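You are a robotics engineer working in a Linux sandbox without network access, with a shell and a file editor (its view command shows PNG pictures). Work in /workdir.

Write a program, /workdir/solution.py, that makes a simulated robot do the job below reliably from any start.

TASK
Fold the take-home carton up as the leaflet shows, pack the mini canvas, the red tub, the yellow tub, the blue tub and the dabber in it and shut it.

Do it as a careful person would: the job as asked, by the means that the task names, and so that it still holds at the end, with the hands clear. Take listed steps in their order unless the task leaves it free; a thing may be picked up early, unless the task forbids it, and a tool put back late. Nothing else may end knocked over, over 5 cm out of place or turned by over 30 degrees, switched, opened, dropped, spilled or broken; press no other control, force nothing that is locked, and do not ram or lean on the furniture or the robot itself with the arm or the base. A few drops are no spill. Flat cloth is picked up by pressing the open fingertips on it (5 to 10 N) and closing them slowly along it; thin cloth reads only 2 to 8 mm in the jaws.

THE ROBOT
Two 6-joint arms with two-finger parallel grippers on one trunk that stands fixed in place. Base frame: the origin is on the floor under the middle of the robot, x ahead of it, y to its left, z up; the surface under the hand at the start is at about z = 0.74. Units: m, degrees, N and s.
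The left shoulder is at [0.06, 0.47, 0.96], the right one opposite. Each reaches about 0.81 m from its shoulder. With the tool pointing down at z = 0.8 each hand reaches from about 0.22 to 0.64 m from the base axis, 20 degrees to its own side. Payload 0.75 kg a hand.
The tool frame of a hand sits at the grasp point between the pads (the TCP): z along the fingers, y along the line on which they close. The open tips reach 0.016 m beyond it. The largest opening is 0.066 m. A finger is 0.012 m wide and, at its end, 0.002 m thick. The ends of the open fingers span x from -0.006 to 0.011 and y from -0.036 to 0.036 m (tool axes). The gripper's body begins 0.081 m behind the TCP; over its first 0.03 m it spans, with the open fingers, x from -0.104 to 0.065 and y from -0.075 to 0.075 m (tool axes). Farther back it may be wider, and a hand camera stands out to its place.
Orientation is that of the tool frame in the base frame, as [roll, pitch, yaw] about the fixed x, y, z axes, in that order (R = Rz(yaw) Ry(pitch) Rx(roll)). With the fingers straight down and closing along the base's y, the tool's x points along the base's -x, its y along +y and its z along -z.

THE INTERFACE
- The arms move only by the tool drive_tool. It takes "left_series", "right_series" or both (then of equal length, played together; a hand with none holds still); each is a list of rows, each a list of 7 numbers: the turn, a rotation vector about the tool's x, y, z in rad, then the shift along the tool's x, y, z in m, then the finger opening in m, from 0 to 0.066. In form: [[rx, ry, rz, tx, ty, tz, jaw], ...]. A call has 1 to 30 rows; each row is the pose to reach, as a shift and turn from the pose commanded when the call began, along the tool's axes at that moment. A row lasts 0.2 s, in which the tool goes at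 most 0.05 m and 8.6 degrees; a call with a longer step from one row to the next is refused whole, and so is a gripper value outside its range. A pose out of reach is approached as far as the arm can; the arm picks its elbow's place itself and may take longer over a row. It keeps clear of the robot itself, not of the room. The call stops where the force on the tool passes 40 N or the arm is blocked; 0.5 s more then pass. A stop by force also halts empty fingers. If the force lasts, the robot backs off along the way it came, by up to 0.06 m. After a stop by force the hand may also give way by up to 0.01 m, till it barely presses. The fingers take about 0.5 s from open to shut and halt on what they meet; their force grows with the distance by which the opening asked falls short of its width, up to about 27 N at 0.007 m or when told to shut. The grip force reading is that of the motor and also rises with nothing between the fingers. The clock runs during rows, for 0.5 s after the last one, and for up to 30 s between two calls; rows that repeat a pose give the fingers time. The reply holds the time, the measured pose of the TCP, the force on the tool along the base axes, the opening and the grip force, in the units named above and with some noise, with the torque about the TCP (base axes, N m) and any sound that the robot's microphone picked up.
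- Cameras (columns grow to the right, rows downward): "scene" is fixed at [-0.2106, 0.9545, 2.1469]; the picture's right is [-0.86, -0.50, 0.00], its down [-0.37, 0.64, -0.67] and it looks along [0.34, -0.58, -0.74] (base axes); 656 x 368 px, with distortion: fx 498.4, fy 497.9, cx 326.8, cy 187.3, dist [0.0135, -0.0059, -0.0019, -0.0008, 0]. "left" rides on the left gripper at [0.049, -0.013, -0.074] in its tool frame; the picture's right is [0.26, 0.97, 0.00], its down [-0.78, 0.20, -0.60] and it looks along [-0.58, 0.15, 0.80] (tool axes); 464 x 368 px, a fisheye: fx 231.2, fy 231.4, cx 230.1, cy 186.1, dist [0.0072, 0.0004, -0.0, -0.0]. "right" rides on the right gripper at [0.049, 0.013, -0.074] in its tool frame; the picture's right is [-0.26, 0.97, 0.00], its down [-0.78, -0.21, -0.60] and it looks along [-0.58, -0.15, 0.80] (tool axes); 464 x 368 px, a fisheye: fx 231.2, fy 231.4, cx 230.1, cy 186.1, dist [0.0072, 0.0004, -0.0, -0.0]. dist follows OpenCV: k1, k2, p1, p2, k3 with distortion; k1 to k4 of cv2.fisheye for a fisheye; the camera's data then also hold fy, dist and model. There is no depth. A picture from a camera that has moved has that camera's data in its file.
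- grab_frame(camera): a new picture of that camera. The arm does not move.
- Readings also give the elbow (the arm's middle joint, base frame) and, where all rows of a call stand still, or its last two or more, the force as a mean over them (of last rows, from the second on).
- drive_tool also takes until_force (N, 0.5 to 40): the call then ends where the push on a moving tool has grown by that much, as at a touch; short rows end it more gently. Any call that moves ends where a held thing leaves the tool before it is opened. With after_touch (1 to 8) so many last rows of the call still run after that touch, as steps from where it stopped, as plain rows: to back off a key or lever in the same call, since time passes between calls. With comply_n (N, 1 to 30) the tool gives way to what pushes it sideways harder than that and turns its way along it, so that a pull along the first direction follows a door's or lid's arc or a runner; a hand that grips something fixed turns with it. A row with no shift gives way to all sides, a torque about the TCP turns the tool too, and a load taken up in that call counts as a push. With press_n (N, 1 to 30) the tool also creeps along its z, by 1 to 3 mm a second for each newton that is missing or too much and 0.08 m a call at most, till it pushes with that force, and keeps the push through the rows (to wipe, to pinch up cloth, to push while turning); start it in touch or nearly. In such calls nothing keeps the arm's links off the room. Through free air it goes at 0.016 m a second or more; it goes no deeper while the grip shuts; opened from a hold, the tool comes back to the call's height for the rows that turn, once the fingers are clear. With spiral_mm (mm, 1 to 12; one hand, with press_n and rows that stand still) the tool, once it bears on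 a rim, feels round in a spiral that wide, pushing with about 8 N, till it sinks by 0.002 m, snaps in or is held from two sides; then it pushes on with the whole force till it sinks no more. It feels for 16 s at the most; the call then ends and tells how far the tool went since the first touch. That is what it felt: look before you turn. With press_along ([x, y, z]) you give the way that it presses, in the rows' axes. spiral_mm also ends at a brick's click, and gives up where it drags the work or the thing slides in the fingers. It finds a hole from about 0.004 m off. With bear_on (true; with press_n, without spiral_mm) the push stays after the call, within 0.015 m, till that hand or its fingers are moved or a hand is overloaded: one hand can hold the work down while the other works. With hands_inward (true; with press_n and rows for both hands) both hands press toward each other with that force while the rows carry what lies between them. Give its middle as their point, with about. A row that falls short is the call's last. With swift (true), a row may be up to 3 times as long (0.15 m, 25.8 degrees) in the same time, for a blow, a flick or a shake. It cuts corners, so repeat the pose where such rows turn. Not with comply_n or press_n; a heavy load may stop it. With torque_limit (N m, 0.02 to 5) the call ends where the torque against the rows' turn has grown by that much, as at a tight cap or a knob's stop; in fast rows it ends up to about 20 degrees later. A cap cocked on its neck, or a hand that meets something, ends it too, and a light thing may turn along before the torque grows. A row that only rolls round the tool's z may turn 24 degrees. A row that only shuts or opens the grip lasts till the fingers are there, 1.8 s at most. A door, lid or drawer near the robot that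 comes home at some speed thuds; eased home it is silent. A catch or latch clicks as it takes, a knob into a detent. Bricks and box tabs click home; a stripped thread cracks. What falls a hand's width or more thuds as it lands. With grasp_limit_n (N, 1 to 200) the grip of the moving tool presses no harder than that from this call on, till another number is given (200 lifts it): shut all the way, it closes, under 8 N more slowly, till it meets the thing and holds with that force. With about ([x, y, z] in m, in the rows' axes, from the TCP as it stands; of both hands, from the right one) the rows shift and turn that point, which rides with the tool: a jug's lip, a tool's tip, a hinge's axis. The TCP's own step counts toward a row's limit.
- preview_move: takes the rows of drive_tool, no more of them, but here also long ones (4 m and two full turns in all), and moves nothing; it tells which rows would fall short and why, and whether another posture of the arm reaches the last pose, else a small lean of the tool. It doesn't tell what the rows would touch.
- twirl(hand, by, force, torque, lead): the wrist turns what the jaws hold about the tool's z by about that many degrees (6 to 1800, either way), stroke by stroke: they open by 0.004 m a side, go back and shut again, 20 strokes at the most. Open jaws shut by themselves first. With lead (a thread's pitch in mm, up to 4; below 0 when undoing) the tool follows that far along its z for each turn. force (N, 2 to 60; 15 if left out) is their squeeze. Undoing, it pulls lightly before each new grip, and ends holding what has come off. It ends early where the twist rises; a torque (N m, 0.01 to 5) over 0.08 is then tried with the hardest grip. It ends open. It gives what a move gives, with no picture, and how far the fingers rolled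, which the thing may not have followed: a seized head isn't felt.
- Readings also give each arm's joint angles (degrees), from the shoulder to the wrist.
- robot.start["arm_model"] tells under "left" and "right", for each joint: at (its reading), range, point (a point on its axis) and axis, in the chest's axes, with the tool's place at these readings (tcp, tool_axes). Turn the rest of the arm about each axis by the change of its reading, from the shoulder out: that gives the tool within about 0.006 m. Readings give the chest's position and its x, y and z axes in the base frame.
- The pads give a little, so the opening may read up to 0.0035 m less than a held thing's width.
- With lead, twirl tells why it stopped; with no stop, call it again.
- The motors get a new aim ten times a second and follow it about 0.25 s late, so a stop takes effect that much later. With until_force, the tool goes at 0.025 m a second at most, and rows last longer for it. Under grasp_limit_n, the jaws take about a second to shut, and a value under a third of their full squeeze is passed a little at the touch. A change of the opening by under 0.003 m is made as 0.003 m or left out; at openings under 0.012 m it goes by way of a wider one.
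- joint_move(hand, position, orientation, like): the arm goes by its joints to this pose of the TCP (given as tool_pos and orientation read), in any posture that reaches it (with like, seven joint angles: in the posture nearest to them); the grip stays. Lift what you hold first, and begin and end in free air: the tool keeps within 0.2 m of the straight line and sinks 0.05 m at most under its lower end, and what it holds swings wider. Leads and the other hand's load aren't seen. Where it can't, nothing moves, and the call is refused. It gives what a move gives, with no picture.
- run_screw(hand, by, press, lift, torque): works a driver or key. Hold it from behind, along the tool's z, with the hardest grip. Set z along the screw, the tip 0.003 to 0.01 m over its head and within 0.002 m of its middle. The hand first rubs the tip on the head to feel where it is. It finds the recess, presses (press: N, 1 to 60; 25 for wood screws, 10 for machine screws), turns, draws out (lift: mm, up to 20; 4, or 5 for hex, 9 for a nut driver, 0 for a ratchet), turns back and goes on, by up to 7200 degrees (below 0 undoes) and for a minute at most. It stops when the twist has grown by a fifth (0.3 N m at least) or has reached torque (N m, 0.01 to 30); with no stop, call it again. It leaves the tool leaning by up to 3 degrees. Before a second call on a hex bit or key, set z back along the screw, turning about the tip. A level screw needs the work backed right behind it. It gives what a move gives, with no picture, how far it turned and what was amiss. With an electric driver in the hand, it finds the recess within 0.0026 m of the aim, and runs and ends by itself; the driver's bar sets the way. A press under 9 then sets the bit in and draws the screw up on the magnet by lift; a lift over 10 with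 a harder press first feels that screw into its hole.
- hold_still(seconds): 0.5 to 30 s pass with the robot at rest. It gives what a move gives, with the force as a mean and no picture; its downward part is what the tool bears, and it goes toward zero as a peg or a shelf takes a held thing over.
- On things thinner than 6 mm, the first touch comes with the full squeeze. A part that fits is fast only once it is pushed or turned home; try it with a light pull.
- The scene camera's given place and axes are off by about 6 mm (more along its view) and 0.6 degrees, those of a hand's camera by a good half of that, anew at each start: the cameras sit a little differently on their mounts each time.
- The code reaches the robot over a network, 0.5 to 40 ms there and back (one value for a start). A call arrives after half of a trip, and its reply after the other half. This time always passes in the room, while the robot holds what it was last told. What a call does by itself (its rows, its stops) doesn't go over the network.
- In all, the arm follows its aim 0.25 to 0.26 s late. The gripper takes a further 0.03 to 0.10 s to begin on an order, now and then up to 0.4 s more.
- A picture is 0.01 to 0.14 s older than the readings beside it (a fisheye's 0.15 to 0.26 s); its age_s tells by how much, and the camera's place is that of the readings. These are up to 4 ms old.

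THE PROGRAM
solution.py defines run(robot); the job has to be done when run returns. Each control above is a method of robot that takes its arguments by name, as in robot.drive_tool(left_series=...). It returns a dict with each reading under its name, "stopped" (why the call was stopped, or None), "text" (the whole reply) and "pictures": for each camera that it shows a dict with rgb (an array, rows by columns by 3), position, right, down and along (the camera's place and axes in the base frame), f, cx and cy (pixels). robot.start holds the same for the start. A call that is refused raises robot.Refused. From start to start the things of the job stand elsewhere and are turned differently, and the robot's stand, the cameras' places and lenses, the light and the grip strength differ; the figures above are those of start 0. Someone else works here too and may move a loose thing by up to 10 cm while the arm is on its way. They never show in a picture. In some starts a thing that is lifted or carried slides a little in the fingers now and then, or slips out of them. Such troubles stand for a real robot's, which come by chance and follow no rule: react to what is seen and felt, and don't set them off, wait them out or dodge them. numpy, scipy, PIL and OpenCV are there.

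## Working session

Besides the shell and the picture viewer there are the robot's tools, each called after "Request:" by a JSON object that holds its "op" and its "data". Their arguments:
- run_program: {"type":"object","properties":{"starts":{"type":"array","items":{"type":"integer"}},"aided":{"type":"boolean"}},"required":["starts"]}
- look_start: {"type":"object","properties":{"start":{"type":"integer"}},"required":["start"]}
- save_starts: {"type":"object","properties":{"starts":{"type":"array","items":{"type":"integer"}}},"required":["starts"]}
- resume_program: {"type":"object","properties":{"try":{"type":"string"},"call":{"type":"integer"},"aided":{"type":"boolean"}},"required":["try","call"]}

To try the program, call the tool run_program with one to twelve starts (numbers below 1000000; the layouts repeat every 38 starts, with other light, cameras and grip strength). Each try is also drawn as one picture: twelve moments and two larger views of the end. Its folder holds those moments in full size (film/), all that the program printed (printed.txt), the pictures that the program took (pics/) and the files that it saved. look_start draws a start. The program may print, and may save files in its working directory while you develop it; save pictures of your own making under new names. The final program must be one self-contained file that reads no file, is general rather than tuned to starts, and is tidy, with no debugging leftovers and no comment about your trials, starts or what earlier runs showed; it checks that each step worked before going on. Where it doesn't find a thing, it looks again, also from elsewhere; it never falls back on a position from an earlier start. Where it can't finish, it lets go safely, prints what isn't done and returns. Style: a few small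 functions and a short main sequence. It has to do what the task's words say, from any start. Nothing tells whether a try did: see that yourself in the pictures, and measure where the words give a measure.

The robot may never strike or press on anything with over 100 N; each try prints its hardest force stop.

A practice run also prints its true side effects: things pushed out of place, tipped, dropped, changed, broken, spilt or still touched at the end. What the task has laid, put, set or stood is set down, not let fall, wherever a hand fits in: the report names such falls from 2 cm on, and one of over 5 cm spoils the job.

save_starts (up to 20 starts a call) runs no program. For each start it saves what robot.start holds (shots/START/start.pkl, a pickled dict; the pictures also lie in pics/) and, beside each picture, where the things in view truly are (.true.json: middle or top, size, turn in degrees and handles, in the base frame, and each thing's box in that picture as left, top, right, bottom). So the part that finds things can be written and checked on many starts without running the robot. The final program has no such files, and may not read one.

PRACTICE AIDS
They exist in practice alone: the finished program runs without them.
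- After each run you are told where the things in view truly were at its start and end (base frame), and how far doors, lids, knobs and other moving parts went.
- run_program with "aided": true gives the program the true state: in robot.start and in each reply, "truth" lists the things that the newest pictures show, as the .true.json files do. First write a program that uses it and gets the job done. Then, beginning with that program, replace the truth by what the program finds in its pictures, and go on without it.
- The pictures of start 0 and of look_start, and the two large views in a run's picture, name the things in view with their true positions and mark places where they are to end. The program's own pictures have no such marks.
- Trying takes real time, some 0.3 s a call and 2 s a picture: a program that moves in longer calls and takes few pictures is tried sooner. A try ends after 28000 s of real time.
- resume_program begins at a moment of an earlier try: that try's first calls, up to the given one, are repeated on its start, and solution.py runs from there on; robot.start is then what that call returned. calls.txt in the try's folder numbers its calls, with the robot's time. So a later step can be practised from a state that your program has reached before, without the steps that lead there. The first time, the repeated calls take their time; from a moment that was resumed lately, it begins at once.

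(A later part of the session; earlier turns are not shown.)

```bash
cd /workdir; cat src/07_rig.py src/08_plan.py
```

```text
# ---------------------------------------------------------------- Moving the soft arms
# A row is a true pose of the tool, a finger opening and the force with which the hand is to push there.

STIFFNESS = np.radians([58, 175, 150, 60, 37, 10])
FRICTION = np.array([0.2, 0.85, 0.5, 0.6, 0.35, 0.75])
SAG = np.array([0, -0.25, 0.1, 0, 0, 0])
STAND = np.array([0.183, 0.83])  # x and z of the front top edge of the robot's own stand
PARK = {hand: pose(downward(Y), [0.33, 0, 0.93] + 0.33 * OUTWARD[hand]) for hand in HANDS}


class Arm:
    """One arm's readings and commands."""

    def __init__(self, hand, reply):
        self.hand, self.jaw, self.load = hand, OPEN, None
        self.take(reply)
        self.restart()

    def take(self, reply):
        turn, place, joints, force, self.gap, self.grip = (
            reply[f'{self.hand}_{key}'] for key in ('orientation', 'tool_pos', 'joint angles', 'wrist_force', 'finger_gap', 'grasp_force'))
        self.read = pose(Rotation.from_euler('xyz', turn, degrees=True).as_matrix(), place)
        self.q, self.force = np.delete(joints, 2) * SENSE[self.hand], np.array(force)

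    def restart(self):
        self.command, self.goal, self.aimed, self.push = self.read, self.read, self.q, STILL
        self.slack, self.trim = np.zeros(6), np.zeros(6)

    def opening(self):
        return self.jaw if self.load else OPEN

    def catch_up(self, share=1., most=2):
        """Adds to the next commands what the arm has fallen short by."""
        J = jacobian(self.hand, self.q)[:, :6] * np.repeat([0.1, 1], 3)[:, None]
        miss = np.r_[0.1 * turn_between(self.read, self.goal), (self.goal - self.read)[:3, 3]]
        short = np.degrees(np.linalg.solve(J.T @ J + 1e-4 * np.eye(6), J.T @ miss))
        self.trim, self.aimed = self.trim + np.clip(share * short, -most, most), self.aimed - short

    def order(self, T, push):
        """The pose to command so that the arm comes to T, in spite of its friction, while it pushes with this force."""
        q = np.clip(self.aimed + (solve(self.hand, T) - self.aimed + 180) % 360 - 180, *JOINT_RANGE)
        self.slack = np.clip(self.slack + (q - self.aimed) / 0.3, -1, 1)
        self.aimed, self.goal, self.push = q, T, push
        give = self.slack * FRICTION + SAG + self.trim + push @ jacobian(self.hand, q)[3:, :6] / STIFFNESS
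        return chain(self.hand, np.clip(q + give, *JOINT_RANGE))[0]


def way_points(starts, goals):
    """Even steps from one set of poses to another, turning as the joints would."""
    ends = {hand: (starts[hand], T, solve(hand, starts[hand]), solve(hand, T)) for hand, T in goals.items()}
    size = max(max(abs(q1 - q0).max() / 18, norm((B - A)[:3, 3]) / 0.07, norm(turn_between(A, B)) / 0.3) for A, B, q0, q1 in ends.values())
    return [{hand: pose(chain(hand, q0 + (q1 - q0) * t)[0][:3, :3], (A + (B - A) * t)[:3, 3]) for hand, (A, B, q0, q1) in ends.items()}
            for t in np.linspace(0, 1, int(size + 1.95))[1:]]


class Rig:
    """The robot, and what is known of the things in front of it."""

    def __init__(self, robot):
        self.robot, self.belief = robot, Belief()
        self.arm = {hand: Arm(hand, robot.start) for hand in HANDS}
        self.camera = {hand: Camera(robot.start['pictures'][hand], arm.read, arm.gap) for hand, arm in self.arm.items()}
        self.near_edge, self.far_edge, self.boards, self.things = 0., 0.615, [], {}
        self.clicks, self.locked, self.outcomes = 0, {}, []
        self.doing, self.tried = None, collections.Counter()

    def tool(self, hand): return self.belief.true_tool(hand, self.arm[hand].read, self.arm[hand].q)
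    def wanted(self, hand): return self.belief.true_tool(hand, self.arm[hand].goal, self.arm[hand].aimed)
    def as_read(self, hand, T): return self.belief.true_tool(hand, T, solve(hand, T), -1)
    def angle(self, *names): return sum(self.belief.angles()[name] for name in names)
    def wait(self, seconds): self.take(self.robot.hold_still(seconds=seconds))

    def take(self, reply):
        """Notes a reply; an arm's errors drift as it moves and as its load changes."""
        self.clicks += sum(line.count('click') for line in reply['text'].split('\n') if 'heard' in line)
        for hand, arm in self.arm.items():
            q, force = arm.q, arm.force
            arm.take(reply)
            moved = abs(arm.q - q)
            unrest = min(moved.max() / 3, 1) + norm(arm.force - force) / 15 * (moved.max() > 0.15)
            drift = np.radians(0.006 * moved + unrest * np.array([0.05, 0.05, 0.07, 0.2, 0.2, 0.2]))
            self.belief.loosen(Belief.ARM[hand], [*drift, *[min(moved.max(), 30) * 2e-5] * 3])

    def views(self, hands):
        time.sleep(0.25)
        return [View(self.robot.grab_frame(camera=hand)['pictures'][hand]['rgb'], self.camera[hand], self.arm[hand]) for hand in hands]

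    def adopt(self, views, beliefs):
        """Takes over the one of these beliefs that fits the views best, if it fits at all."""
        best = max((belief.seeing(views) for belief in beliefs), key=lambda belief: belief.score)
        self.told(views, beliefs, best) #dev
        if best.share > 0.5:
            self.belief = best
        for view in views:
            view.eye = self.belief.eye(view)
        return self.belief is best

    def look(self, *hands, guesses=({},)):
        return self.adopt(self.views(hands), [self.belief.guessing(guess) for guess in guesses])

    def check(self, *hands, guesses=({},)):
        if not self.look(*hands, guesses=guesses):
            raise Upset('the carton does not look as expected')

    def room(self, hand, T, panels=(), beside=()):
        """The least distance in mm from an arm to the table, the robot's stand, the leaflet, these panels and the other arm."""
        centres, radii = balls(hand, T)
        x, y, z = centres.T
        gaps = [z - TABLE_Z, norm(np.clip(centres[:, [0, 2]] - STAND, 0, None)),
                np.maximum(self.far_edge + 0.36 * (z - TABLE_Z) - x, abs(y) - 0.22)]
        for frame, bounds in zip(panels, HULLS):
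            p = apply(inv(frame), centres)
            gaps.append(np.hypot(np.clip(beyond(bounds, p), 0, None), p[:, 2]))
        gaps += [(norm(centres[:, None] - others) - sizes).min(1) - 0.015 for others, sizes in beside]
        return 1000 * (np.min(gaps, 0) - radii).min()

    def off_boards(self, points):
        """The least distance in mm from these points to the boards and what lies on them."""
        gaps = [np.maximum(beyond(BOARD_HULL, apply(inv(board), points)), points[:, 2] - TABLE_Z - 0.026).min() for board in self.boards]
        return 1000 * min(gaps, default=1)

    def send(self, rows, **options):
        """Plays rows of commanded pose and opening, split so that no step and no call is too long."""
        even, limit = {hand: [] for hand in rows}, 3 if options.get('swift') else 1
        for step in zip(*(zip([(self.arm[hand].command,)] + series, series) for hand, series in rows.items())):
            count = int(max(max(norm((b[0] - a[0])[:3, 3]) / 0.049, norm(turn_between(a[0], b[0])) / 0.148) for a, b in step) / limit) + 1
            for hand, (a, b) in zip(rows, step):
                even[hand] += [(between(a[0], b[0], (i + 1) / count), b[1]) for i in range(count)]
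        for first in range(0, len(even[hand]), 30):
            call = {}
            for hand, series in even.items():
                arm, part = self.arm[hand], series[first:first + 30]
                local = [(inv(arm.command) @ T, float(np.clip(jaw, 0, OPEN))) for T, jaw in part]
                call[hand + '_series'] = [[*Rotation.from_matrix(T[:3, :3]).as_rotvec().tolist(), *T[:3, 3].tolist(), jaw] for T, jaw in local]
                arm.command, arm.jaw = part[-1]
            try:
                reply = self.robot.drive_tool(**call, **options)
                self.take(reply)
                trouble = reply['stopped'] or 'out of reach' in reply['text'] and 'a pose was out of reach'
            except self.robot.Refused as refusal:
                trouble = str(refusal)
            if trouble:
                for hand in rows:
                    self.arm[hand].restart()
                raise Upset(trouble)

    def drive(self, plans, step=0.03, turn=7., jaws_first=False, **options):
        """Takes each hand through its rows, all together and in even steps."""
        rows, knots = {hand: [] for hand in plans}, []
        jaws_first = jaws_first and any(abs(plan[0][1] - self.arm[hand].jaw) > 0.008 for hand, plan in plans.items())
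        for hand, plan in plans.items():
            arm = self.arm[hand]
            rows[hand] += [(arm.command, plan[0][1])] * bool(jaws_first)
            line = [(arm.goal, plan[0][1] if jaws_first else arm.jaw, arm.push)] + [(self.as_read(hand, T), jaw, push) for T, jaw, push in plan]
            knots.append(zip(line, line[1:]))
        for ends in zip(*knots):
            count = int(max(max(norm((b[0] - a[0])[:3, 3]) / step, np.degrees(norm(turn_between(a[0], b[0]))) / turn) for a, b in ends)) + 1
            for (hand, (a, b)), t in itertools.product(zip(plans, ends), np.arange(1, count + 1) / count):
                rows[hand].append((self.arm[hand].order(between(a[0], b[0], t), a[2] + (b[2] - a[2]) * t), a[1] + (b[1] - a[1]) * t))
        self.send(rows, **options)

    def enter(self, rows, within=0.002):
        """Brings hands exactly to these rows, which lie in free air."""
        grip = {} if any(self.arm[hand].load for hand in rows) else dict(grasp_limit_n=200)
        self.drive({hand: [row] for hand, row in rows.items()}, jaws_first=True, **grip)
        off = [hand for hand, row in rows.items() if norm(apply(row[0], TIP) - apply(self.tool(hand), TIP)) > within
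               or norm(turn_between(self.tool(hand), row[0])) > 15 * within]
        for hand in off:
            self.arm[hand].catch_up()
        if off:
            self.drive({hand: [rows[hand]] for hand in off})

    def above(self, T, height):
        """A pose raised by at least height in mm, and so far that open fingers clear the card."""
        card = self.belief.points()
        lacking = [card[norm(card[:, :2] - tip[:2]) < 0.04, 2].max(initial=0) + 0.015 - tip[2] for tip in fingertips(T, OPEN)]
        return raised(T, max(height, 1000 * max(lacking)))

    def travel(self, goals):
        """Up, across and down through free air, as high and as wide of the other hand as it takes. A hand without a goal parks."""
        goals, starts = {**PARK, **goals}, {hand: self.wanted(hand) for hand in HANDS}
        card, panels = self.belief.points(), self.belief.frames()

        def aloft(hand, T, higher, wider):
            line = np.linspace(apply(starts[hand], TIP), apply(goals[hand], TIP), 12)
            ceiling = card[norm(card[:, None, :2] - line[:, :2]).min(1) < 0.07, 2].max(initial=0.795) + 0.035 + higher
            return shifted(T, Z * max(0, ceiling - apply(T, TIP)[2]) + wider * OUTWARD[hand])

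        routes = []
        for detour in ((0, 0), (0, 0.04), (0.04, 0), (0.04, 0.04), (0.04, 0.09), (0.09, 0.09)):
            up, over = ({hand: aloft(hand, T, *detour) for hand, T in poses.items()} for poses in (starts, goals))
            across = way_points(up, over)
            play = min((self.room(hand, at[hand], panels, [balls(other(hand), at[other(hand)])]) for at in across[:-1] for hand in HANDS), default=99)
            routes.append((play, way_points(starts, up) + across + way_points(over, goals) if len(across) > 1 else way_points(starts, goals)))
            if play > 8:
                break
        route = max(routes, key=lambda option: option[0])[1] or [goals]
        for arm in self.arm.values():
            arm.trim = np.zeros(6)
        self.drive({hand: [(at[hand], arm.opening(), STILL) for at in route] for hand, arm in self.arm.items()}, 0.1, 22, swift=True)

    def withdraw(self, hands=HANDS):
        """Lifts hands straight off the work and opens them."""
        plans = {}
        for hand in hands:
            arm, T = self.arm[hand], self.wanted(hand)
            clear = self.above(T, 0)
            top = raised(clear, max(0, 1000 * (TABLE_Z + 0.1 - apply(clear, TIP)[2])))
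            if (top - T)[2, 3] > 0.004 or arm.jaw < arm.opening():
                arm.trim = np.zeros(6)
                plans[hand] = [(between(T, clear, 0.15), arm.jaw, STILL), (clear, arm.jaw, STILL), (top, arm.opening(), STILL)]
        if plans:
            self.drive(plans, 0.045)

    def retreat(self):
        """Lets go of the card and lifts both hands after an upset, and brings the commands back in step with the arms."""
        for _ in range(3):
            try:
                plans = {}
                for hand, arm in self.arm.items():
                    T, arm.trim = self.tool(hand), np.zeros(6)
                    jaw = arm.jaw if arm.load or arm.gap < 0.0015 else max(arm.jaw, arm.gap + 0.016)
                    plans[hand] = [(raised(T, mm), jaw, STILL) for mm in (0, 0, 15, max(15, 1000 * (0.87 - T[2, 3])))]
                self.drive(plans)
                for hand, arm in self.arm.items():
                    q = np.clip(solve(hand, arm.read), *JOINT_RANGE)
                    T = chain(hand, q)[0]
                    turn, like = Rotation.from_matrix(T[:3, :3]).as_euler('xyz', degrees=True), np.insert(q * SENSE[hand], 2, 0)
                    self.take(self.robot.joint_move(hand=hand, position=T[:3, 3].tolist(), orientation=turn.tolist(), like=like.tolist()))
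                    arm.restart()
                    arm.command = T
                return
            except (Upset, self.robot.Refused):
                continue


# ---------------------------------------------------------------- Choosing how the hands stand

LEANS = (-30, -18, -8, 8, 18, 30)
EARS = ('fearR', 'fearL', 'bearR', 'bearL')


class Stance:
    """A hand astride a crease. Places are in mm: x outward from the crease, y along it, z up from the parent panel.
    The hand leans along the crease and tilts across it; side says which finger is the outer one."""

    def __init__(self, rig, hand, name, along, lean, tilt, side):
        self.rig, self.hand, self.name, self.along, self.lean, self.tilt, self.side = rig, hand, name, along, lean, tilt, side
        self.key, self.frame, self.score = (rig.doing, hand, name, lean, side), None, -np.inf

    def locate(self, panels):
        parent, point, axis, _ = PANELS[self.name]
        out = np.cross(Z, axis)
        self.frame = panels[NAMES.index(parent)] @ pose(np.column_stack([out, -axis, Z]), point + abs(axis) * self.along / 1000 + Z * CARD / 2)

    def look(self, guesses=({},)):
        self.rig.look(self.hand, guesses=guesses)
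        self.locate(self.rig.belief.frames())

    def enter(self, row):
        self.rig.enter({self.hand: row})

    def axes(self, tilt=0.):
        return rot(Y, -self.tilt - tilt) @ rot(X, self.lean) @ downward(self.side * X)

    def row(self, finger, x, z, gap, tilt=0., push=STILL, y=0., jaw=None):
        """Puts the inner (-1) or outer (1) fingertip, or their middle (0), at a place; tilt leans the wrist inward."""
        R = self.axes(tilt)
        corner = TIP + [-0.0049 * np.clip(R[2, 0] * 12, -1, 1), finger * self.side * gap / 2000, 0]
        return self.frame @ pose(R, np.array([x, y, z]) / 1000 - R @ corner), max(0, gap if jaw is None else jaw) / 1000, self.frame[:3, :3] @ push

    def bulge(self, finger, toward, depth):
        """How far the finger's last stretch stands out from its tip in a direction."""
        R = self.axes()
        foot = 3.7 - 4.9 * np.clip(R[2, 0] * 12, -1, 1)
        corners = [(x - foot, finger * self.side * y, -d) for d in (0, depth) for x in (-1.2 - .346 * d, 8.6 + .209 * d) for y in (.092 * d, 2.2 + .406 * d)]
        return (corners @ R.T @ toward).max()


def some(rows):
    return [rows[k] for k in sorted({round(k) for k in np.linspace(0, len(rows) - 1, 6)})]


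def ease(hand, rows):
    """A score for how far these rows keep the arm from its limits; it is good above 4 and doubtful below 0."""
    play = comfort(hand, [row[0] for row in rows])
    return min(15, play, 4 * play - 9)


def finger_room(rig, T, gap, card):
    """The least distance in mm from the fingers to the boards, the robot's stand and some points of the card."""
    tips, shanks = fingertips(T, gap), fingertips(shifted(T, -0.05 * T[:3, 2]), gap + 0.02)
    stand = np.maximum(*(np.vstack([tips, shanks])[:, [0, 2]] - STAND).T).min()
    return min(rig.off_boards(tips) - 6, 1000 * stand - 12, 1000 * norm(card[:, None] - apply(T, [-0.025 * Z, -0.045 * Z])).min(initial=1) - 15)


def choose(rig, hand, name, path, alongs, tilts=(0,), leans=LEANS, cost=0.12, beside=(), later=None, clear_of=()):
    """The stance in which a path leaves the arm the most play, beside the other hand's rows and with the fingers clear of some panels.
    Early places and tilts, small leans and untried stances are preferred."""
    panels, hurdles = rig.belief.frames(), rig.belief.guessing(later or {}).frames()
    card = rig.belief.points()[np.isin(EDGE_PANEL, [NAMES.index(panel) for panel in clear_of])]
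    beside, best, bar = [balls(other(hand), row[0]) for row in beside], None, -np.inf
    for along, tilt, lean, side in itertools.product(alongs, tilts, sorted(leans, key=abs), (1, -1)):
        stance = Stance(rig, hand, name, along, lean, tilt, side)
        price, stale = cost * abs(lean) + min(2, 20 * cost) * tilts.index(tilt) + abs(along - alongs[0]) / 20, 2 * min(2, rig.tried[stance.key])
        if 15 - price - stale < bar:
            continue
        stance.locate(panels)
        rows = path(stance)
        price += abs(solve(hand, rows[0][0]) - rig.arm[hand].q).max() / 100
        stance.score = ease(hand, rows) - price
        for T, gap, _ in some(rows):
            if stance.score - stale > bar:
                stance.score = min(stance.score, min(rig.room(hand, T, hurdles, beside), finger_room(rig, T, gap, card)) / 2 - price)
        if stance.score - stale > bar:
            best, bar = stance, stance.score - stale
    return best


def approach(rig, places):
    """Brings the open hands over the first rows of their stances, by so many mm, and checks the carton from there."""
    rig.tried.update(stance.key for stance in places)
    print(' stances', *[f'{s.name} {s.hand[0]} along {s.along:.0f} lean {s.lean} tilt {s.tilt} side {s.side} score {s.score:.1f};' for s in places]) #dev
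    rig.travel({stance.hand: rig.above(row[0], height) for stance, (row, height) in places.items()})
    rig.check(*(stance.hand for stance in places))
    for stance in places:
        stance.locate(rig.belief.frames())


def bear(rig, hand, row, reading):
    """Presses down at a row till the arm's force reading is about that; returns the push that it took."""
    arm = rig.arm[hand]
    force = max(2, norm(arm.push))
    for _ in range(4):
        more = np.clip(0.6 * (reading - norm(arm.force)), -3, min(7, 22 - force))
        if abs(more) < 1.5:
            break
        force += more
        rig.drive({hand: [(*row[:2], -force * Z)]})
    return force


class Team:
    """One hand works at a crease while the shut fingertips of the other hold the carton down on the table.
    hold gives a crease, places along it and a distance inside it for that hand."""

    def __init__(self, rig, hand, name, path, alongs, hold, hold_tilts=(0, 15, -15, 30, -30, 42, -42), later=None, **ranges):
        self.rig, self.hand, self.arm, self.force = rig, hand, rig.arm[hand], 0.
        self.inside = hold[2] if callable(hold[2]) else lambda stance: hold[2]

        def spot(stance): return [stance.row(1, -self.inside(stance), 0, 0)]
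        def holder(beside): return choose(rig, other(hand), hold[0], spot, hold[1], hold_tilts, (-42, -30, -15, 0, 15, 30, 42), 0.03, beside, later, EARS)

        self.holder = holder(())
        for _ in range(2):
            self.worker = choose(rig, hand, name, path, alongs, beside=spot(self.holder), later=later, **ranges)
            self.holder = holder(some(path(self.worker)))
            if self.worker.score > 5:
                break
        self.score = min(self.worker.score, self.holder.score, 500 * (apply(self.held()[0], TIP)[0] - rig.near_edge - 0.006))

    def held(self, height=0., force=0., push=STILL):
        return *self.holder.row(1, -self.inside(self.holder), height, 0)[:2], -force * Z - 0.55 * push * [1, 1, 0]

    def begin(self, row, height=40):
        """Brings the working hand over its first row, and presses the carton down."""
        approach(self.rig, {self.worker: (row, height), self.holder: (self.held(), 65)})
        self.rig.drive({self.holder.hand: [self.held(35), self.held(8), self.held(0, 4)]}, jaws_first=True, grasp_limit_n=200)
        self.force = bear(self.rig, self.holder.hand, self.held(), 27)
        self.worker.look()

    def work(self, rows, every=99, tag='', **options):
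        """Drives the working hand under load, so many rows at a time, and braces the carton against it."""
        for k in range(0, len(rows), every):
            if k and norm(self.arm.force) < 22:
                self.arm.catch_up(0.7, 3)
            part = rows[k:k + every]
            self.rig.drive({self.hand: part, self.holder.hand: [self.held(0, self.force, row[2]) for row in part]}, **options)
            if tag: self.rig.state(tag, self.hand, self.holder.hand) #dev
        self.arm.trim = np.zeros(6)
```

```bash
cd /workdir; cat src/09_fold.py
```

```text
# ---------------------------------------------------------------- Folding
# Each action first plans and yields its score; only if it is taken further does it move the arms. Before it touches the
# carton it tells the rig which crease angles it may leave behind.

CREASE_MOMENT = 170.


def moment(angle, rest):
    """What it takes, in N mm, to hold a crease at an angle."""
    return CREASE_MOMENT * np.clip((angle - rest) / (14 + max(rest, 0) / 1.5), 0, 1)


def span(name):
    return SPAN[name.rstrip('LR')]


def expect(rig, name, *angles, **others):
    rig.outcomes = [{name: angle, **others} for angle in angles]


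def moved(move, row, push=STILL):
    return move @ row[0], row[1], move[:3, :3] @ row[2] + push


def swung(rig, name, row, angle, share=1., held=None):
    """A row carried round a crease that lies on the table; the hand turns about its fingertip by a share of the angle."""
    carton, held = rig.belief.carton(), apply(row[0], TIP) if held is None else held
    point, axis = apply(carton, PANELS[name][1]), carton[:3, :3] @ PANELS[name][2]
    turn, part = rot(axis, angle), rot(axis, angle * share)
    return pose(part @ row[0][:3, :3], point + turn @ (held - point) + part @ (row[0][:3, 3] - held)), row[1], turn @ row[2]


def grip_row(st, radius, gap=0., clear=0.):
    """The fingers on both faces of a standing flap."""
    angle = st.rig.angle(st.name)
    p = (radius + clear) * way(angle)
    return st.row(0, p.real, p.imag - 1.4, gap, angle - 90)


def slide(rig, target):
    """Puts a fingertip into two opposite notches of the flat blank, and takes it over the table between them."""
    notches = {'left': ('back', -104, 54.5, 8.5, 17), 'right': ('front', 94.6, 57.7, 13, 9)}

    def row(st, out, height, force=0.):
        _, along, seat, dx, dy = notches[st.hand]
        k = st.along / along
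        return st.row(0, seat + out * dx, height, 0, y=k * out * dy, push=-force * np.array([0.84, 0.54 * k, 1]))

    def stance(hand, k, beside=()):
        def path(st): return [moved(m, row(st, 0.5, 0)) for m in (np.eye(4), target @ inv(rig.belief.carton()))]
        st = choose(rig, hand, notches[hand][0], path, [k * notches[hand][1]], (0, -12, -24, -34), (-30, -15, 0, 15, 30), 0.08, beside)
        before, after = (apply(T, TIP)[0] - rig.near_edge for T, _, _ in path(st))
        st.score -= 30 * (before < 0.01 and after > max(-0.01, before))
        return st, path(st)

    pairs = [(right, stance('left', k, rows)[0]) for k in (1, -1) for right, rows in [stance('right', k)]]
    both = max(pairs, key=lambda pair: min(st.score for st in pair))
    yield min(st.score for st in both) if max(rig.belief.angles().values()) < 25 else -np.inf
    approach(rig, {st: (row(st, 1, 0), 50) for st in both})
    rig.enter({st.hand: row(st, 1, 10) for st in both}, 0.003)
    rig.outcomes = [{}]
    rig.drive({st.hand: [row(st, 1, -2.8, 0.5), row(st, 0.5, -2.8, 1.5), row(st, 0, -2.8, 2)] for st in both})
    move = target @ inv(rig.belief.carton())
    drag = {hand: unit((move @ rig.wanted(hand) - rig.wanted(hand))[:3, 3]) for hand in HANDS}
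    rig.drive({st.hand: [moved(move, row(st, 0, -2.8, 2), drag[st.hand])] for st in both}, 0.012, 2.5)
    rig.belief = rig.belief.placed(target)
    rig.drive({st.hand: [moved(move, row(st, *at)) for at in ((0.25, -1), (0.7, 4), (0.7, 15))] for st in both})


def carry(rig, target):
    """Takes the carton by a standing side and draws it over the table."""
    def path(st):
        move, held = target @ inv(rig.belief.carton()), grip_row(st, 26)
        over = [moved(raised(m, 3), held) for m in (np.eye(4), move)] + [moved(move, held)]
        return [grip_row(st, 26, 30)], [held] * 2, over, [moved(move, grip_row(st, 26, 30, clear)) for clear in (0, 40)]

    st = max((choose(rig, hand, name, lambda st: sum(path(st), []), [along], cost=0.05) for name in ('sideL', 'sideR') if rig.angle(name) > 55
              for hand, along in (('right', 20), ('left', 45))), key=lambda st: st.score)
    yield st.score
    approach(rig, {st: (path(st)[0][0], 40)})
    first, grip, over, off = path(st)
    st.enter(first[0])
    rig.outcomes = [{}]
    rig.drive({st.hand: grip}, grasp_limit_n=16)
    rig.drive({st.hand: over}, 0.015, 3)
    rig.belief = rig.belief.placed(target)
    rig.drive({st.hand: off})


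def overhangs(rig, name, along):
    """Whether a flap's free edge lies well beyond the table's near edge at this place."""
    _, point, axis, _ = PANELS[name]
    edge = point + (abs(axis) * along + np.cross(Z, axis) * span(name)) / 1000
    return apply(rig.belief.carton(), edge)[0] < rig.near_edge - 0.01


def edge_row(st, angle, inward=0., down=0., back=0., lift=0., free=0.):
    """The outer finger's pad against a flap's cut edge, with the tip as far below it as there is room for."""
    edge, under = ((span(st.name) - 1.4j) * way(max(0, a)) for a in (angle, st.rig.angle(st.name)))
    overlap = max(min(13, under.imag + 1.4 + free), np.interp(angle, [42, 72], [0, 13]))
    x = edge.real + back + overlap * np.tan(np.radians(max(-12, angle - 90)))
    return st.row(1, x, edge.imag - 1.4 - overlap + lift, 62, push=np.array([-inward, 0, -down]))


def tip_up(rig, name, edge, hand, alongs, hold, top=37, force=5.5):
    """Holds a flap flat and lifts the blank's opposite edge by friction, which starts that flap's crease."""
    def at(st, *push, **place): return edge_row(st, rig.angle(edge), *push, **place)

    def arc(st, angles, push):
        row = at(st, push)
        return [swung(rig, name, row, -angle, 0.5, fingertips(*row[:2])[int(st.side > 0)]) for angle in angles]

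    team = Team(rig, hand, edge, lambda st: arc(st, (0, top / 2, top), 0), alongs, hold, tilts=(-7,), leans=(-16, -8, 0, 8, 16), cost=0.8)
    yield team.score
    st, arm, push = team.worker, team.arm, force + 1
    team.begin(at(st, back=5, lift=5))
    st.enter(at(st, back=6, lift=5))
    st.look()
    st.enter(at(st, back=5, lift=4))
    expect(rig, name, 2, 10, 22, **{edge: rig.angle(edge)})
    team.work([at(st, 0, 1, 4), at(st, 0, 2, -1), at(st, push, 2), at(st, push, 2)], tag='edge')
    for angles in np.array_split(np.r_[0, 0.5, 1, 2, np.arange(4, top, 4)], 3):
        push += np.clip(0.8 * (force - arm.grip), -2, 2.5)
        team.work(arc(st, angles, push), tag='tip')
        if arm.grip < 1:
            break
    else:
        team.work(arc(st, np.linspace(top - 6, 8, 4), 0.7 * push))
    away = shifted(rig.wanted(hand), st.frame[:3, 0] * 0.012)
    team.work([(away, arm.jaw, STILL), (raised(away, 3), arm.jaw, STILL)])


def rock(rig, name, handle, hand, alongs, hold, top=38, share=1.):
    """Holds a panel flat and tips the rest of the carton up by a standing flap, which starts that panel's crease."""
    def path(st):
        def arc(*angles): return [swung(rig, name, grip_row(st, 24), -angle, share) for angle in angles]
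        up = arc(*np.linspace(5, top, 6), 0.7 * top, 0.35 * top)
        return [grip_row(st, 24, 30)], [grip_row(st, 24)] * 2, up, arc(4, 0) + [grip_row(st, 24, 30), grip_row(st, 24, 30, 40)]

    team = Team(rig, hand, handle, lambda st: sum(path(st), []), alongs, hold, (0, -15, 15))
    yield team.score
    team.begin(path(team.worker)[0][0])
    first, grip, up, down = path(team.worker)
    team.worker.enter(first[0])
    expect(rig, name, 2, 10, 22, **{handle: rig.angle(handle)})
    team.work(grip, grasp_limit_n=12, tag='grip')
    team.work(up, tag='rock')
    rig.drive({team.holder.hand: [team.held(0, 2), team.held(10), team.held(60)]})
    rig.drive({hand: down})


def scoop(rig, name, hand, alongs, hold):
    """Gets under a started flap's edge and stands it up."""
    team = Team(rig, hand, name, lambda st: [edge_row(st, angle) for angle in (0, 45, 100)], alongs, hold,
                tilts=(-7,), leans=(-25, -16, -8, 0, 8, 16, 25), cost=0.3)
    yield min(team.score, next(lay(rig, name, hand, alongs, hold))) if name == 'sideR' else team.score
    st, length = team.worker, span(name)
    free = 7 * overhangs(rig, name, st.along)
    def at(*where, **place): return edge_row(st, *where, **place, free=free)

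    team.begin(at(rig.angle(name), back=5, lift=5 + free))
    start = rig.angle(name)
    push, down = np.interp(start, [2, 20], [8.5, 5]), 1.5 * (start < 12 and not free)
    st.enter(at(start, back=6, lift=4))
    expect(rig, name, 3, 14, 28, 45, 58)
    team.work([at(start, 0, down, 4), at(start, 0, down, -1), at(start, push, down), at(start, push, down)], tag='edge')
    team.work([at(start + more, push) for more in (2, 5, 9, 13, 17, 22)], tag='scoop')
    if team.arm.grip > 0.8:
        team.work([at(angle, np.interp(angle, [22, 45, 70], [push, 0.7 * push, 3.5])) for angle in steps(start + 28, 100, 7)], 6, tag='scoop')
        team.work([st.row(1, 12, length, 62), st.row(1, 25, length + 14, 62), st.row(1, length + 8, length + 10, 62)])
    else:
        team.work([at(start + 30, 0, 0, 4), at(start + 20, 0, 0, 14, 3)])


def lay(rig, name, hand, alongs, hold):
    """Presses a raised flap right over with the back of the shut fingers, so that it springs back to about upright."""
    length, top = span(name), min(174, 160 + 6 * rig.tried['lay'])

    def path(st, start):
        def at(angle, load=1., back=0., lift=0.):
            tilt = np.clip((angle - 80) / 2, max(st.tilt, -12), 18)
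            face = max(angle, 112 + tilt)
            p = (length - 1.4j) * way(angle) - np.interp(angle, [90, 130], [17, 9]) * way(face) + 2.2 * sind(face)
            force = load * moment(angle, start) / length / cosd(face - angle) * np.interp(angle, [125, 135], [1, 1.25])
            return st.row(-1, p.real + back, p.imag - 1.4 + lift, 0, tilt - st.tilt, force * np.array([-sind(face), 0, cosd(face)]))
        return at(start, 0, 8), [at(angle) for angle in (*steps(start, top, 11), top)], [at(130, 0.4), at(95, 0), at(85, 0, 6, 25)]

    team = Team(rig, hand, name, lambda st: path(st, 50)[1], alongs, hold, tilts=(-10, 0))
    yield team.score
    team.begin(path(team.worker, rig.angle(name))[0])
    first, over, back = path(team.worker, rig.angle(name))
    team.worker.enter(first)
    ears = {ear + name[-1]: -8 for ear in ('fear', 'bear') if name.startswith('side')}
    expect(rig, name, 8, 45, 65, 85, 98, **ears)
    team.work(over, 4, tag='lay')
    if ears:
        rig.wait(3.5)
    team.work(back)


def fold_ear(rig, name, hand, height=21):
    """The inner finger walks an ear round its crease, then the jaws press it toward the side wall."""
    side, tight = 'side' + name[-1], name.startswith('bear') or rig.tried['fold_ear']
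    along = 93.3 if name.startswith('bear') else -93.3
    on = Y * np.sign(along) * (1 if name[-1] == 'R' else -1)

    def path(st):
        wall, start = rig.angle(side), rig.angle(name)
        up, out = np.array([cosd(wall), 0, sind(wall)]), np.array([sind(wall), 0, -cosd(wall)])

        def at(angle, load=1., lift=0.):
            radius, face = np.interp(angle, [0, 70, 130], [47, 39, 37]), cosd(angle) * out + sind(angle) * on
            p = (height + lift) * up + radius * (cosd(angle) * on - sind(angle) * out) + face * (1.4 + st.bulge(-1, -face, 44 - height))
            force = -load * 0.3 * moment(angle, start) / radius * (face if angle < 95 else 1.3 * on)
            return st.row(-1, p[0], p[2] - 1.4, np.clip(4 - p @ out + np.interp(angle, [70, 110], [15, 0]), 12, 66), push=force, y=p[1])

        inside, gap = height * up - 5 * out, 7 if tight else 16.5
        pinch = st.row(-1, inside[0] + 7 - gap, inside[2] - 1.4, gap, y=-31 * on[1], jaw=0 if tight else gap)
        return [at(start - 14, 0)] + [at(angle) for angle in steps(start, 135, 13)], [pinch] * 2, [at(135, 0.7), at(110, 0.3), at(80, 0), at(75, 0, 35)]

    def prop(st): return 1.4 + st.bulge(1, X, 46 / cosd(st.lean)) - 47 * cosd(84)

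    team = Team(rig, hand, side, lambda st: sum(path(st)[:2], []), [along], (side, [-k * along for k in (0.6, 0.35, 0.8)], prop), (0, -15, 12),
                tilts=(-15, -8, 0), leans=(-42, *LEANS, 42))
    yield team.score
    team.begin(path(team.worker)[0][0])
    around, pinch, back = path(team.worker)
    team.worker.enter(around[0])
    expect(rig, name, -8, 20, 45, 68, 88, **{side: rig.angle(side)})
    team.work(around[1:], 6, tag=name)
    for _ in range(4):
        team.work(pinch, grasp_limit_n=16, tag='pinch')
        if team.arm.gap < pinch[0][1] + 0.002 or team.arm.grip > 12:
            break
    if tight:
        rig.wait(1.5)
    team.work(back)


def lip_row(st, wall, lip, overlap, tilt, gap, inward=0., down=0., back=0.):
    """The inner fingertip on the outside of what hangs on a wall (the front's lip or the lid), by overlap short of its end.
    The outer one stands by gap behind the wall; with no gap the fingers are shut."""
    top, length = (SPAN['top'], SPAN['inner']) if st.name == 'front' else (0, SPAN['lid'])
    edge, slope = SPAN[st.name] * way(wall) + top * way(wall + lip / 2) + (length - 1.4j) * way(wall + lip), max(wall + lip, 112 + tilt)
    p = edge - min(overlap, (edge.imag - 2) / max(sind(slope), 0.01)) * way(slope) + back
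    gap = 0 if gap is None else np.clip(gap + (1.4 + (p * way(-wall)).imag) / sind(wall - tilt), 0, 64)
    return st.row(-1, p.real, p.imag - 1.4, gap, tilt, np.array([-inward, 0, -down]))


# Arguments of lip_row: wall, lip, overlap, tilt, gap, inward, down.
ROLL = [(30, 12, 16, -38, None, 0, 0), (44, 26, 16, -38, None, 1, 0), (54, 42, 16, -42, None, 1.5, 0), (60, 60, 16, -48, None, 2, 1),
        (62, 72, 15, -50, 8, 2, 1), (72, 64, 14, -52, 0, 3, 1), (82, 56, 13, -54, 0, 3, 1), (89, 52, 13, -54, 0, 3, 1),
        (90, 65, 16, -46, 0, 2, 3), (89, 80, 19, -38, 0, 0, 4), (88, 92, 24, -30, 0, 0, 5), (89, 108, 25, -18, 0, 0, 7), (90, 125, 17, -6, 0, 1, 6)]
RAISE = [(30, 20, 22, -45, None, 0.5, 0), (55, 12, 22, -45, None, 0.5, 0), (72, 10, 30, -48, None, 0.5, 0), (78, 10, 100, -50, None, 0.5, 0)]
UPRIGHT = [(78, 5, 160, -55, None, 1, 0), (78, 0, 197, -55, None, 2, 0), (90, 0, 197, -55, None, 4, 0)]
OVER = [(88, 12, 100, -50, None, 1.5, 0), (88, 28, 100, -48, None, 1.5, 0.5), (88, 42, 110, -45, None, 1.2, 1.3),
        (88, 55, 130, -43, 8, 1.2, 2.3), (89, 64, 135, -38, 3, 0.8, 2.9), (89, 70, 136, -33, 1, 0.8, 3.1)]
TRAY = dict.fromkeys(('sideL', 'sideR', 'fearL', 'fearR', 'front', 'top', 'inner'), 90)
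CLOSED = dict.fromkeys(('bearL', 'bearR', 'back', 'lid', 'wingL', 'wingR', 'flap'), 90)


def roll_path(st):
    """The inner finger turns the lip over, the outer one stands the wall up, and the inner one rolls the lip down and hooks its edge."""
    wall, lip = st.rig.angle('front'), st.rig.angle('top', 'inner')
    if lip < 60:
        rows = [lip_row(st, wall, lip, 16, -38, None, back=back) for back in (10, 0)]
        rows += [lip_row(st, *row) for row in ROLL if row[0] + row[1] > min(wall + lip + 10, 125)]
    elif lip < 140:
        behind = [(27 - 5j) * way(wall) + 40 * way(45), (27 - 5j) * way(wall)] + [(27 - 1.4j) * way(angle) for angle in (68, 80, 90)]
        rows = [st.row(1, p.real, p.imag, 66, -45, -push * X) for p, push in zip(behind, (0, 0, 3, 5, 6.5))]
        rows += [lip_row(st, 90, lip + more, 34, -48, 0, 6, down) for more, down in ((-14, 0), (5, 7))] + [lip_row(st, *row) for row in ROLL[-2:]]
    else:
        rows = [st.row(-1, -38, z, 50) for z in (60, 28)]
    return rows + [st.row(-1, -29.6, z, 31, push=np.array([-1, 0, -down]), jaw=30) for z, down in ((20, 6), (10, 6), (1, 4), (0, 3))]


def roll_front(rig):
    """Stands the front wall up, rolls it over the ears and squeezes it till its tabs click into their slots."""
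    team = Team(rig, 'right', 'front', roll_path, [0], ('front', [0, -20, 20, -40, 40], 150), leans=(-18, -8, 0, 8))
    yield team.score
    st, arm = team.worker, team.arm
    def astride(z, gap, down=0.): return st.row(0, -3.4, z, gap, push=-down * Z)
    def squeeze(jaw): team.work([st.row(1, 1.4, 0, max(9.6, arm.gap * 1000 - 3), push=-2 * Z, jaw=jaw)] * 2, grasp_limit_n=200, tag=f'jaw {jaw:.1f}')

    team.begin(roll_path(st)[0])
    first, *over = roll_path(st)
    st.enter(first)
    rig.outcomes = [TRAY] + [dict(zip(('front', 'top', 'inner'), angles)) for angles in ((80, 75, 65), (60, 60, 45), (50, 40, 20), (30, 15, 8), (10, 0, 0))]
    team.work(over, 2, tag='over')
    team.work([st.row(1, 1.4, 0, jaw, push=-2 * Z) for jaw in (25, 20, 16)], tag='pinch')
    while arm.gap > 0.0091 and arm.jaw > 0.002:
        squeeze(arm.jaw * 1000 - 3.1)
    for jaw in min(8.6, arm.gap * 1000) + np.array([0.4, -2.8, 0.4]):
        squeeze(jaw)
    team.work([astride(0, 14, 2), astride(0, 24, 2), astride(4, 24), astride(50, 30), astride(85, 66)], tag='up')
    st.look(rig.outcomes)
    if rig.angle('front', 'top', 'inner') > 250:
        st.enter(astride(58, 0))
        team.work([astride(49, 0, 4)])
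        bear(rig, st.hand, astride(48, 0), 30)
        team.work([astride(50, 0), astride(60, 0)])


def lift_lid(rig, top=62):
    """Takes the near wing and lifts the lid by it, so that it stays off the table."""
    def path(st):
        up = [swung(rig, 'back', grip_row(st, 20), angle, 0.6) for angle in (*np.linspace(5, top, 9), 0.7 * top, 0.4 * top)]
        return [grip_row(st, 20, 30)], [grip_row(st, 20)] * 2, up, [swung(rig, 'back', grip_row(st, 20, 30, clear), 0.4 * top, 0.6) for clear in (0, 0, 50)]

    team = Team(rig, 'left', 'wingL', lambda st: sum(path(st), []), [190], ('sideL', [-30, -10], 91), leans=(-25, -15, 15, 25))
    yield team.score
    team.begin(path(team.worker)[0][0])
    first, grip, up, off = path(team.worker)
    team.worker.enter(first[0])
    rig.outcomes = [dict(back=back, lid=lid, wingL=rig.angle('wingL')) for back, lid in ((0, 0), (10, -2), (5, 12), (20, 0))]
    team.work(grip, grasp_limit_n=10, tag='grip')
    team.work(up, tag='lid')
    team.work(off)


def lid_path(st, rest=()):
    """The shut fingers get under the lid's end, raise it, and slide down its outside."""
    wall, lid = st.rig.angle('back'), st.rig.angle('lid')
    behind_flap = 18 + SPAN['flap'] * max(0, cosd(wall + lid + st.rig.angle('flap')))
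    rows = [lip_row(st, wall, lid, 22 if wall + lid < 80 else 110, -45, None, back=back) for back in (behind_flap, 0)]
    return rows + [lip_row(st, *row) for row in (*RAISE, *rest) if row[0] + row[1] > min(wall + lid + 8, 140) or row in UPRIGHT]


def raise_back(rig):
    """Stands the back wall up against its ears, and lets it come back as far as it will."""
    team = Team(rig, 'left', 'back', lambda st: lid_path(st, UPRIGHT), [0], ('sideL', [-30, -10], 91), later=dict(back=90, lid=45), leans=(0, *LEANS))
    yield team.score
    st = team.worker
    team.begin(lid_path(st)[0], 50)
    first, *rows = lid_path(st, UPRIGHT)
    st.enter(first)
    rig.outcomes = [dict(back=back, lid=lid) for back, lid in ((45, 0), (33, 0), (40, 15), (20, 15), (8, 35), (10, 0))]
    team.work(rows, 3, tag='raise')
    rig.wait(2.5)
    team.work([rows[-3], st.row(-1, 130, 70, 0, -55), st.row(-1, 230, 140, 0, -45), st.row(-1, 230, 200, 0, -35)])


def tuck_row(st, lift, angle, rest):
    """The shut fingertips on the outside of the lid's flap, with the lid ajar by lift degrees."""
    p = SPAN['lid'] * way(lift) - 193 + 46.6j + (28 + 3.5j) * way(lift - angle)
    return st.row(1, p.real, p.imag, 0, -48, np.array([-0.85 * moment(angle, rest) / 29, 0, -1.0 * (angle > rest)]))


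def shut(rig):
    """The left hand swings the lid over; the right one backs the carton, tucks the flap in and presses the lid home."""
    def stop(st, x=1.4, z=38, push=0.): return st.row(1, x, z, 0, -45, -push * X)
    def on_top(x, z, down=0.): return front.row(1, x, z, 0, -30, -down * Z)
    def on_lid(angle, inward=0.5, down=3.2): return lip_row(back, 89, angle, 136, angle - 103, 0, inward, down)
    def behind(row, off): return on_lid(lid - 11 * off, norm(row[2][:2]) + 0.5, 3.2 * max(0, 1 - 2 * off))

    front = choose(rig, 'right', 'front', lambda st: [stop(st), tuck_row(st, 15, 60, 60), st.row(1, -25, 52, 0, -30)], [0], leans=(-18, -8, 0, 8, 18))
    back = choose(rig, 'left', 'back', lambda st: lid_path(st, OVER), [0], leans=(0, *LEANS), later=dict(back=90, lid=90))
    yield min(front.score, back.score)
    approach(rig, {front: (stop(front, 8), 40), back: (lid_path(back)[0], 50)})
    first, *rows = lid_path(back, OVER)
    rig.enter({'right': stop(front, 6), 'left': first})
    front.enter(stop(front, 2.5))
    sprung = [dict(back=a, lid=b, flap=rig.angle('flap')) for a, b in ((82, 80), (70, 70), (55, 55), (50, 35), (45, 15), (42, 0))]
    rig.outcomes = [CLOSED, *({**CLOSED, 'lid': 84, name: 35} for name in ('wingL', 'wingR', 'flap')), *sprung]
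    for k in range(0, len(rows), 2):
        rig.drive({'left': rows[k:k + 2], 'right': [stop(front, 2, push=0.5)] * len(rows[k:k + 2])})
        rig.arm['left'].catch_up(0.4, 1)
        rig.state('shut', 'left', 'right') #dev
    lid, rest = 70, rig.angle('flap')
    rig.drive({'right': [stop(front, 30), front.row(1, 50, 90, 60, -45)]})
    for _ in range(3):
        rig.belief = rig.belief.guessing(dict(back=89, lid=lid, bearL=90, bearR=90), 3)
        rig.look('right', guesses=[dict(lid=lid + more, flap=rest) for more in (-14, -6, 2, 9)])
        short = 161 - rig.angle('back', 'lid')
        if short < 3:
            break
        lid += min(short, 7)
        rig.drive({'left': [on_lid(lid)]})
    mark(rig, 'over') #dev
    for st in (front, back):
        st.locate(rig.belief.frames())
    lift, rest = 180 - rig.angle('back', 'lid'), rig.angle('flap')
    front.enter(tuck_row(front, lift, rest - 18, rest))
    rig.state('first', 'right', 'left') #dev
    angles = steps(rest, 112, 10)
    rows = [tuck_row(front, np.interp(angle, [rest, 95], [lift, 18]), angle, rest) for angle in angles]
    rig.drive({'right': rows, 'left': [behind(row, np.clip((angle - rest - 5) / 25, 0, 1)) for row, angle in zip(rows, angles)]})
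    rig.state('tuck', 'right', 'left') #dev
    rows = [tuck_row(front, lift, 94 + lift, rest) for lift in (16, 14, 12, 10, 9)]
    rig.drive({'right': rows, 'left': [behind(row, 1) for row in rows]})
    rig.state('tuck', 'right', 'left') #dev
    rig.drive({'right': [rows[-1]] * 2, 'left': [on_lid(lid + 4, 4, 2), on_lid(lid + 10, 4, 5)]})
    rig.state('in', 'right', 'left') #dev
    for rows in ([stop(front, -6, 53, 2), stop(front, 12, 68)], [on_top(10, 100), on_top(-22, 95)], [on_top(-22, 49, 4)], [on_top(-22, 48, 10)]):
        rig.drive({'right': rows, 'left': [on_lid(lid + 10, 1, 5)] * len(rows)})
        rig.state('press', 'right', 'left') #dev
    rig.wait(4)
    rig.belief = rig.belief.guessing(CLOSED)
    rig.drive({'left': [back.row(1, 8, 60, 56, -20), back.row(1, 40, 120, 56, -20)]})
    rig.state('left off', 'left') #dev
    rig.drive({'right': [on_top(-22, 52), on_top(-20, 65), on_top(30, 110)]})
```

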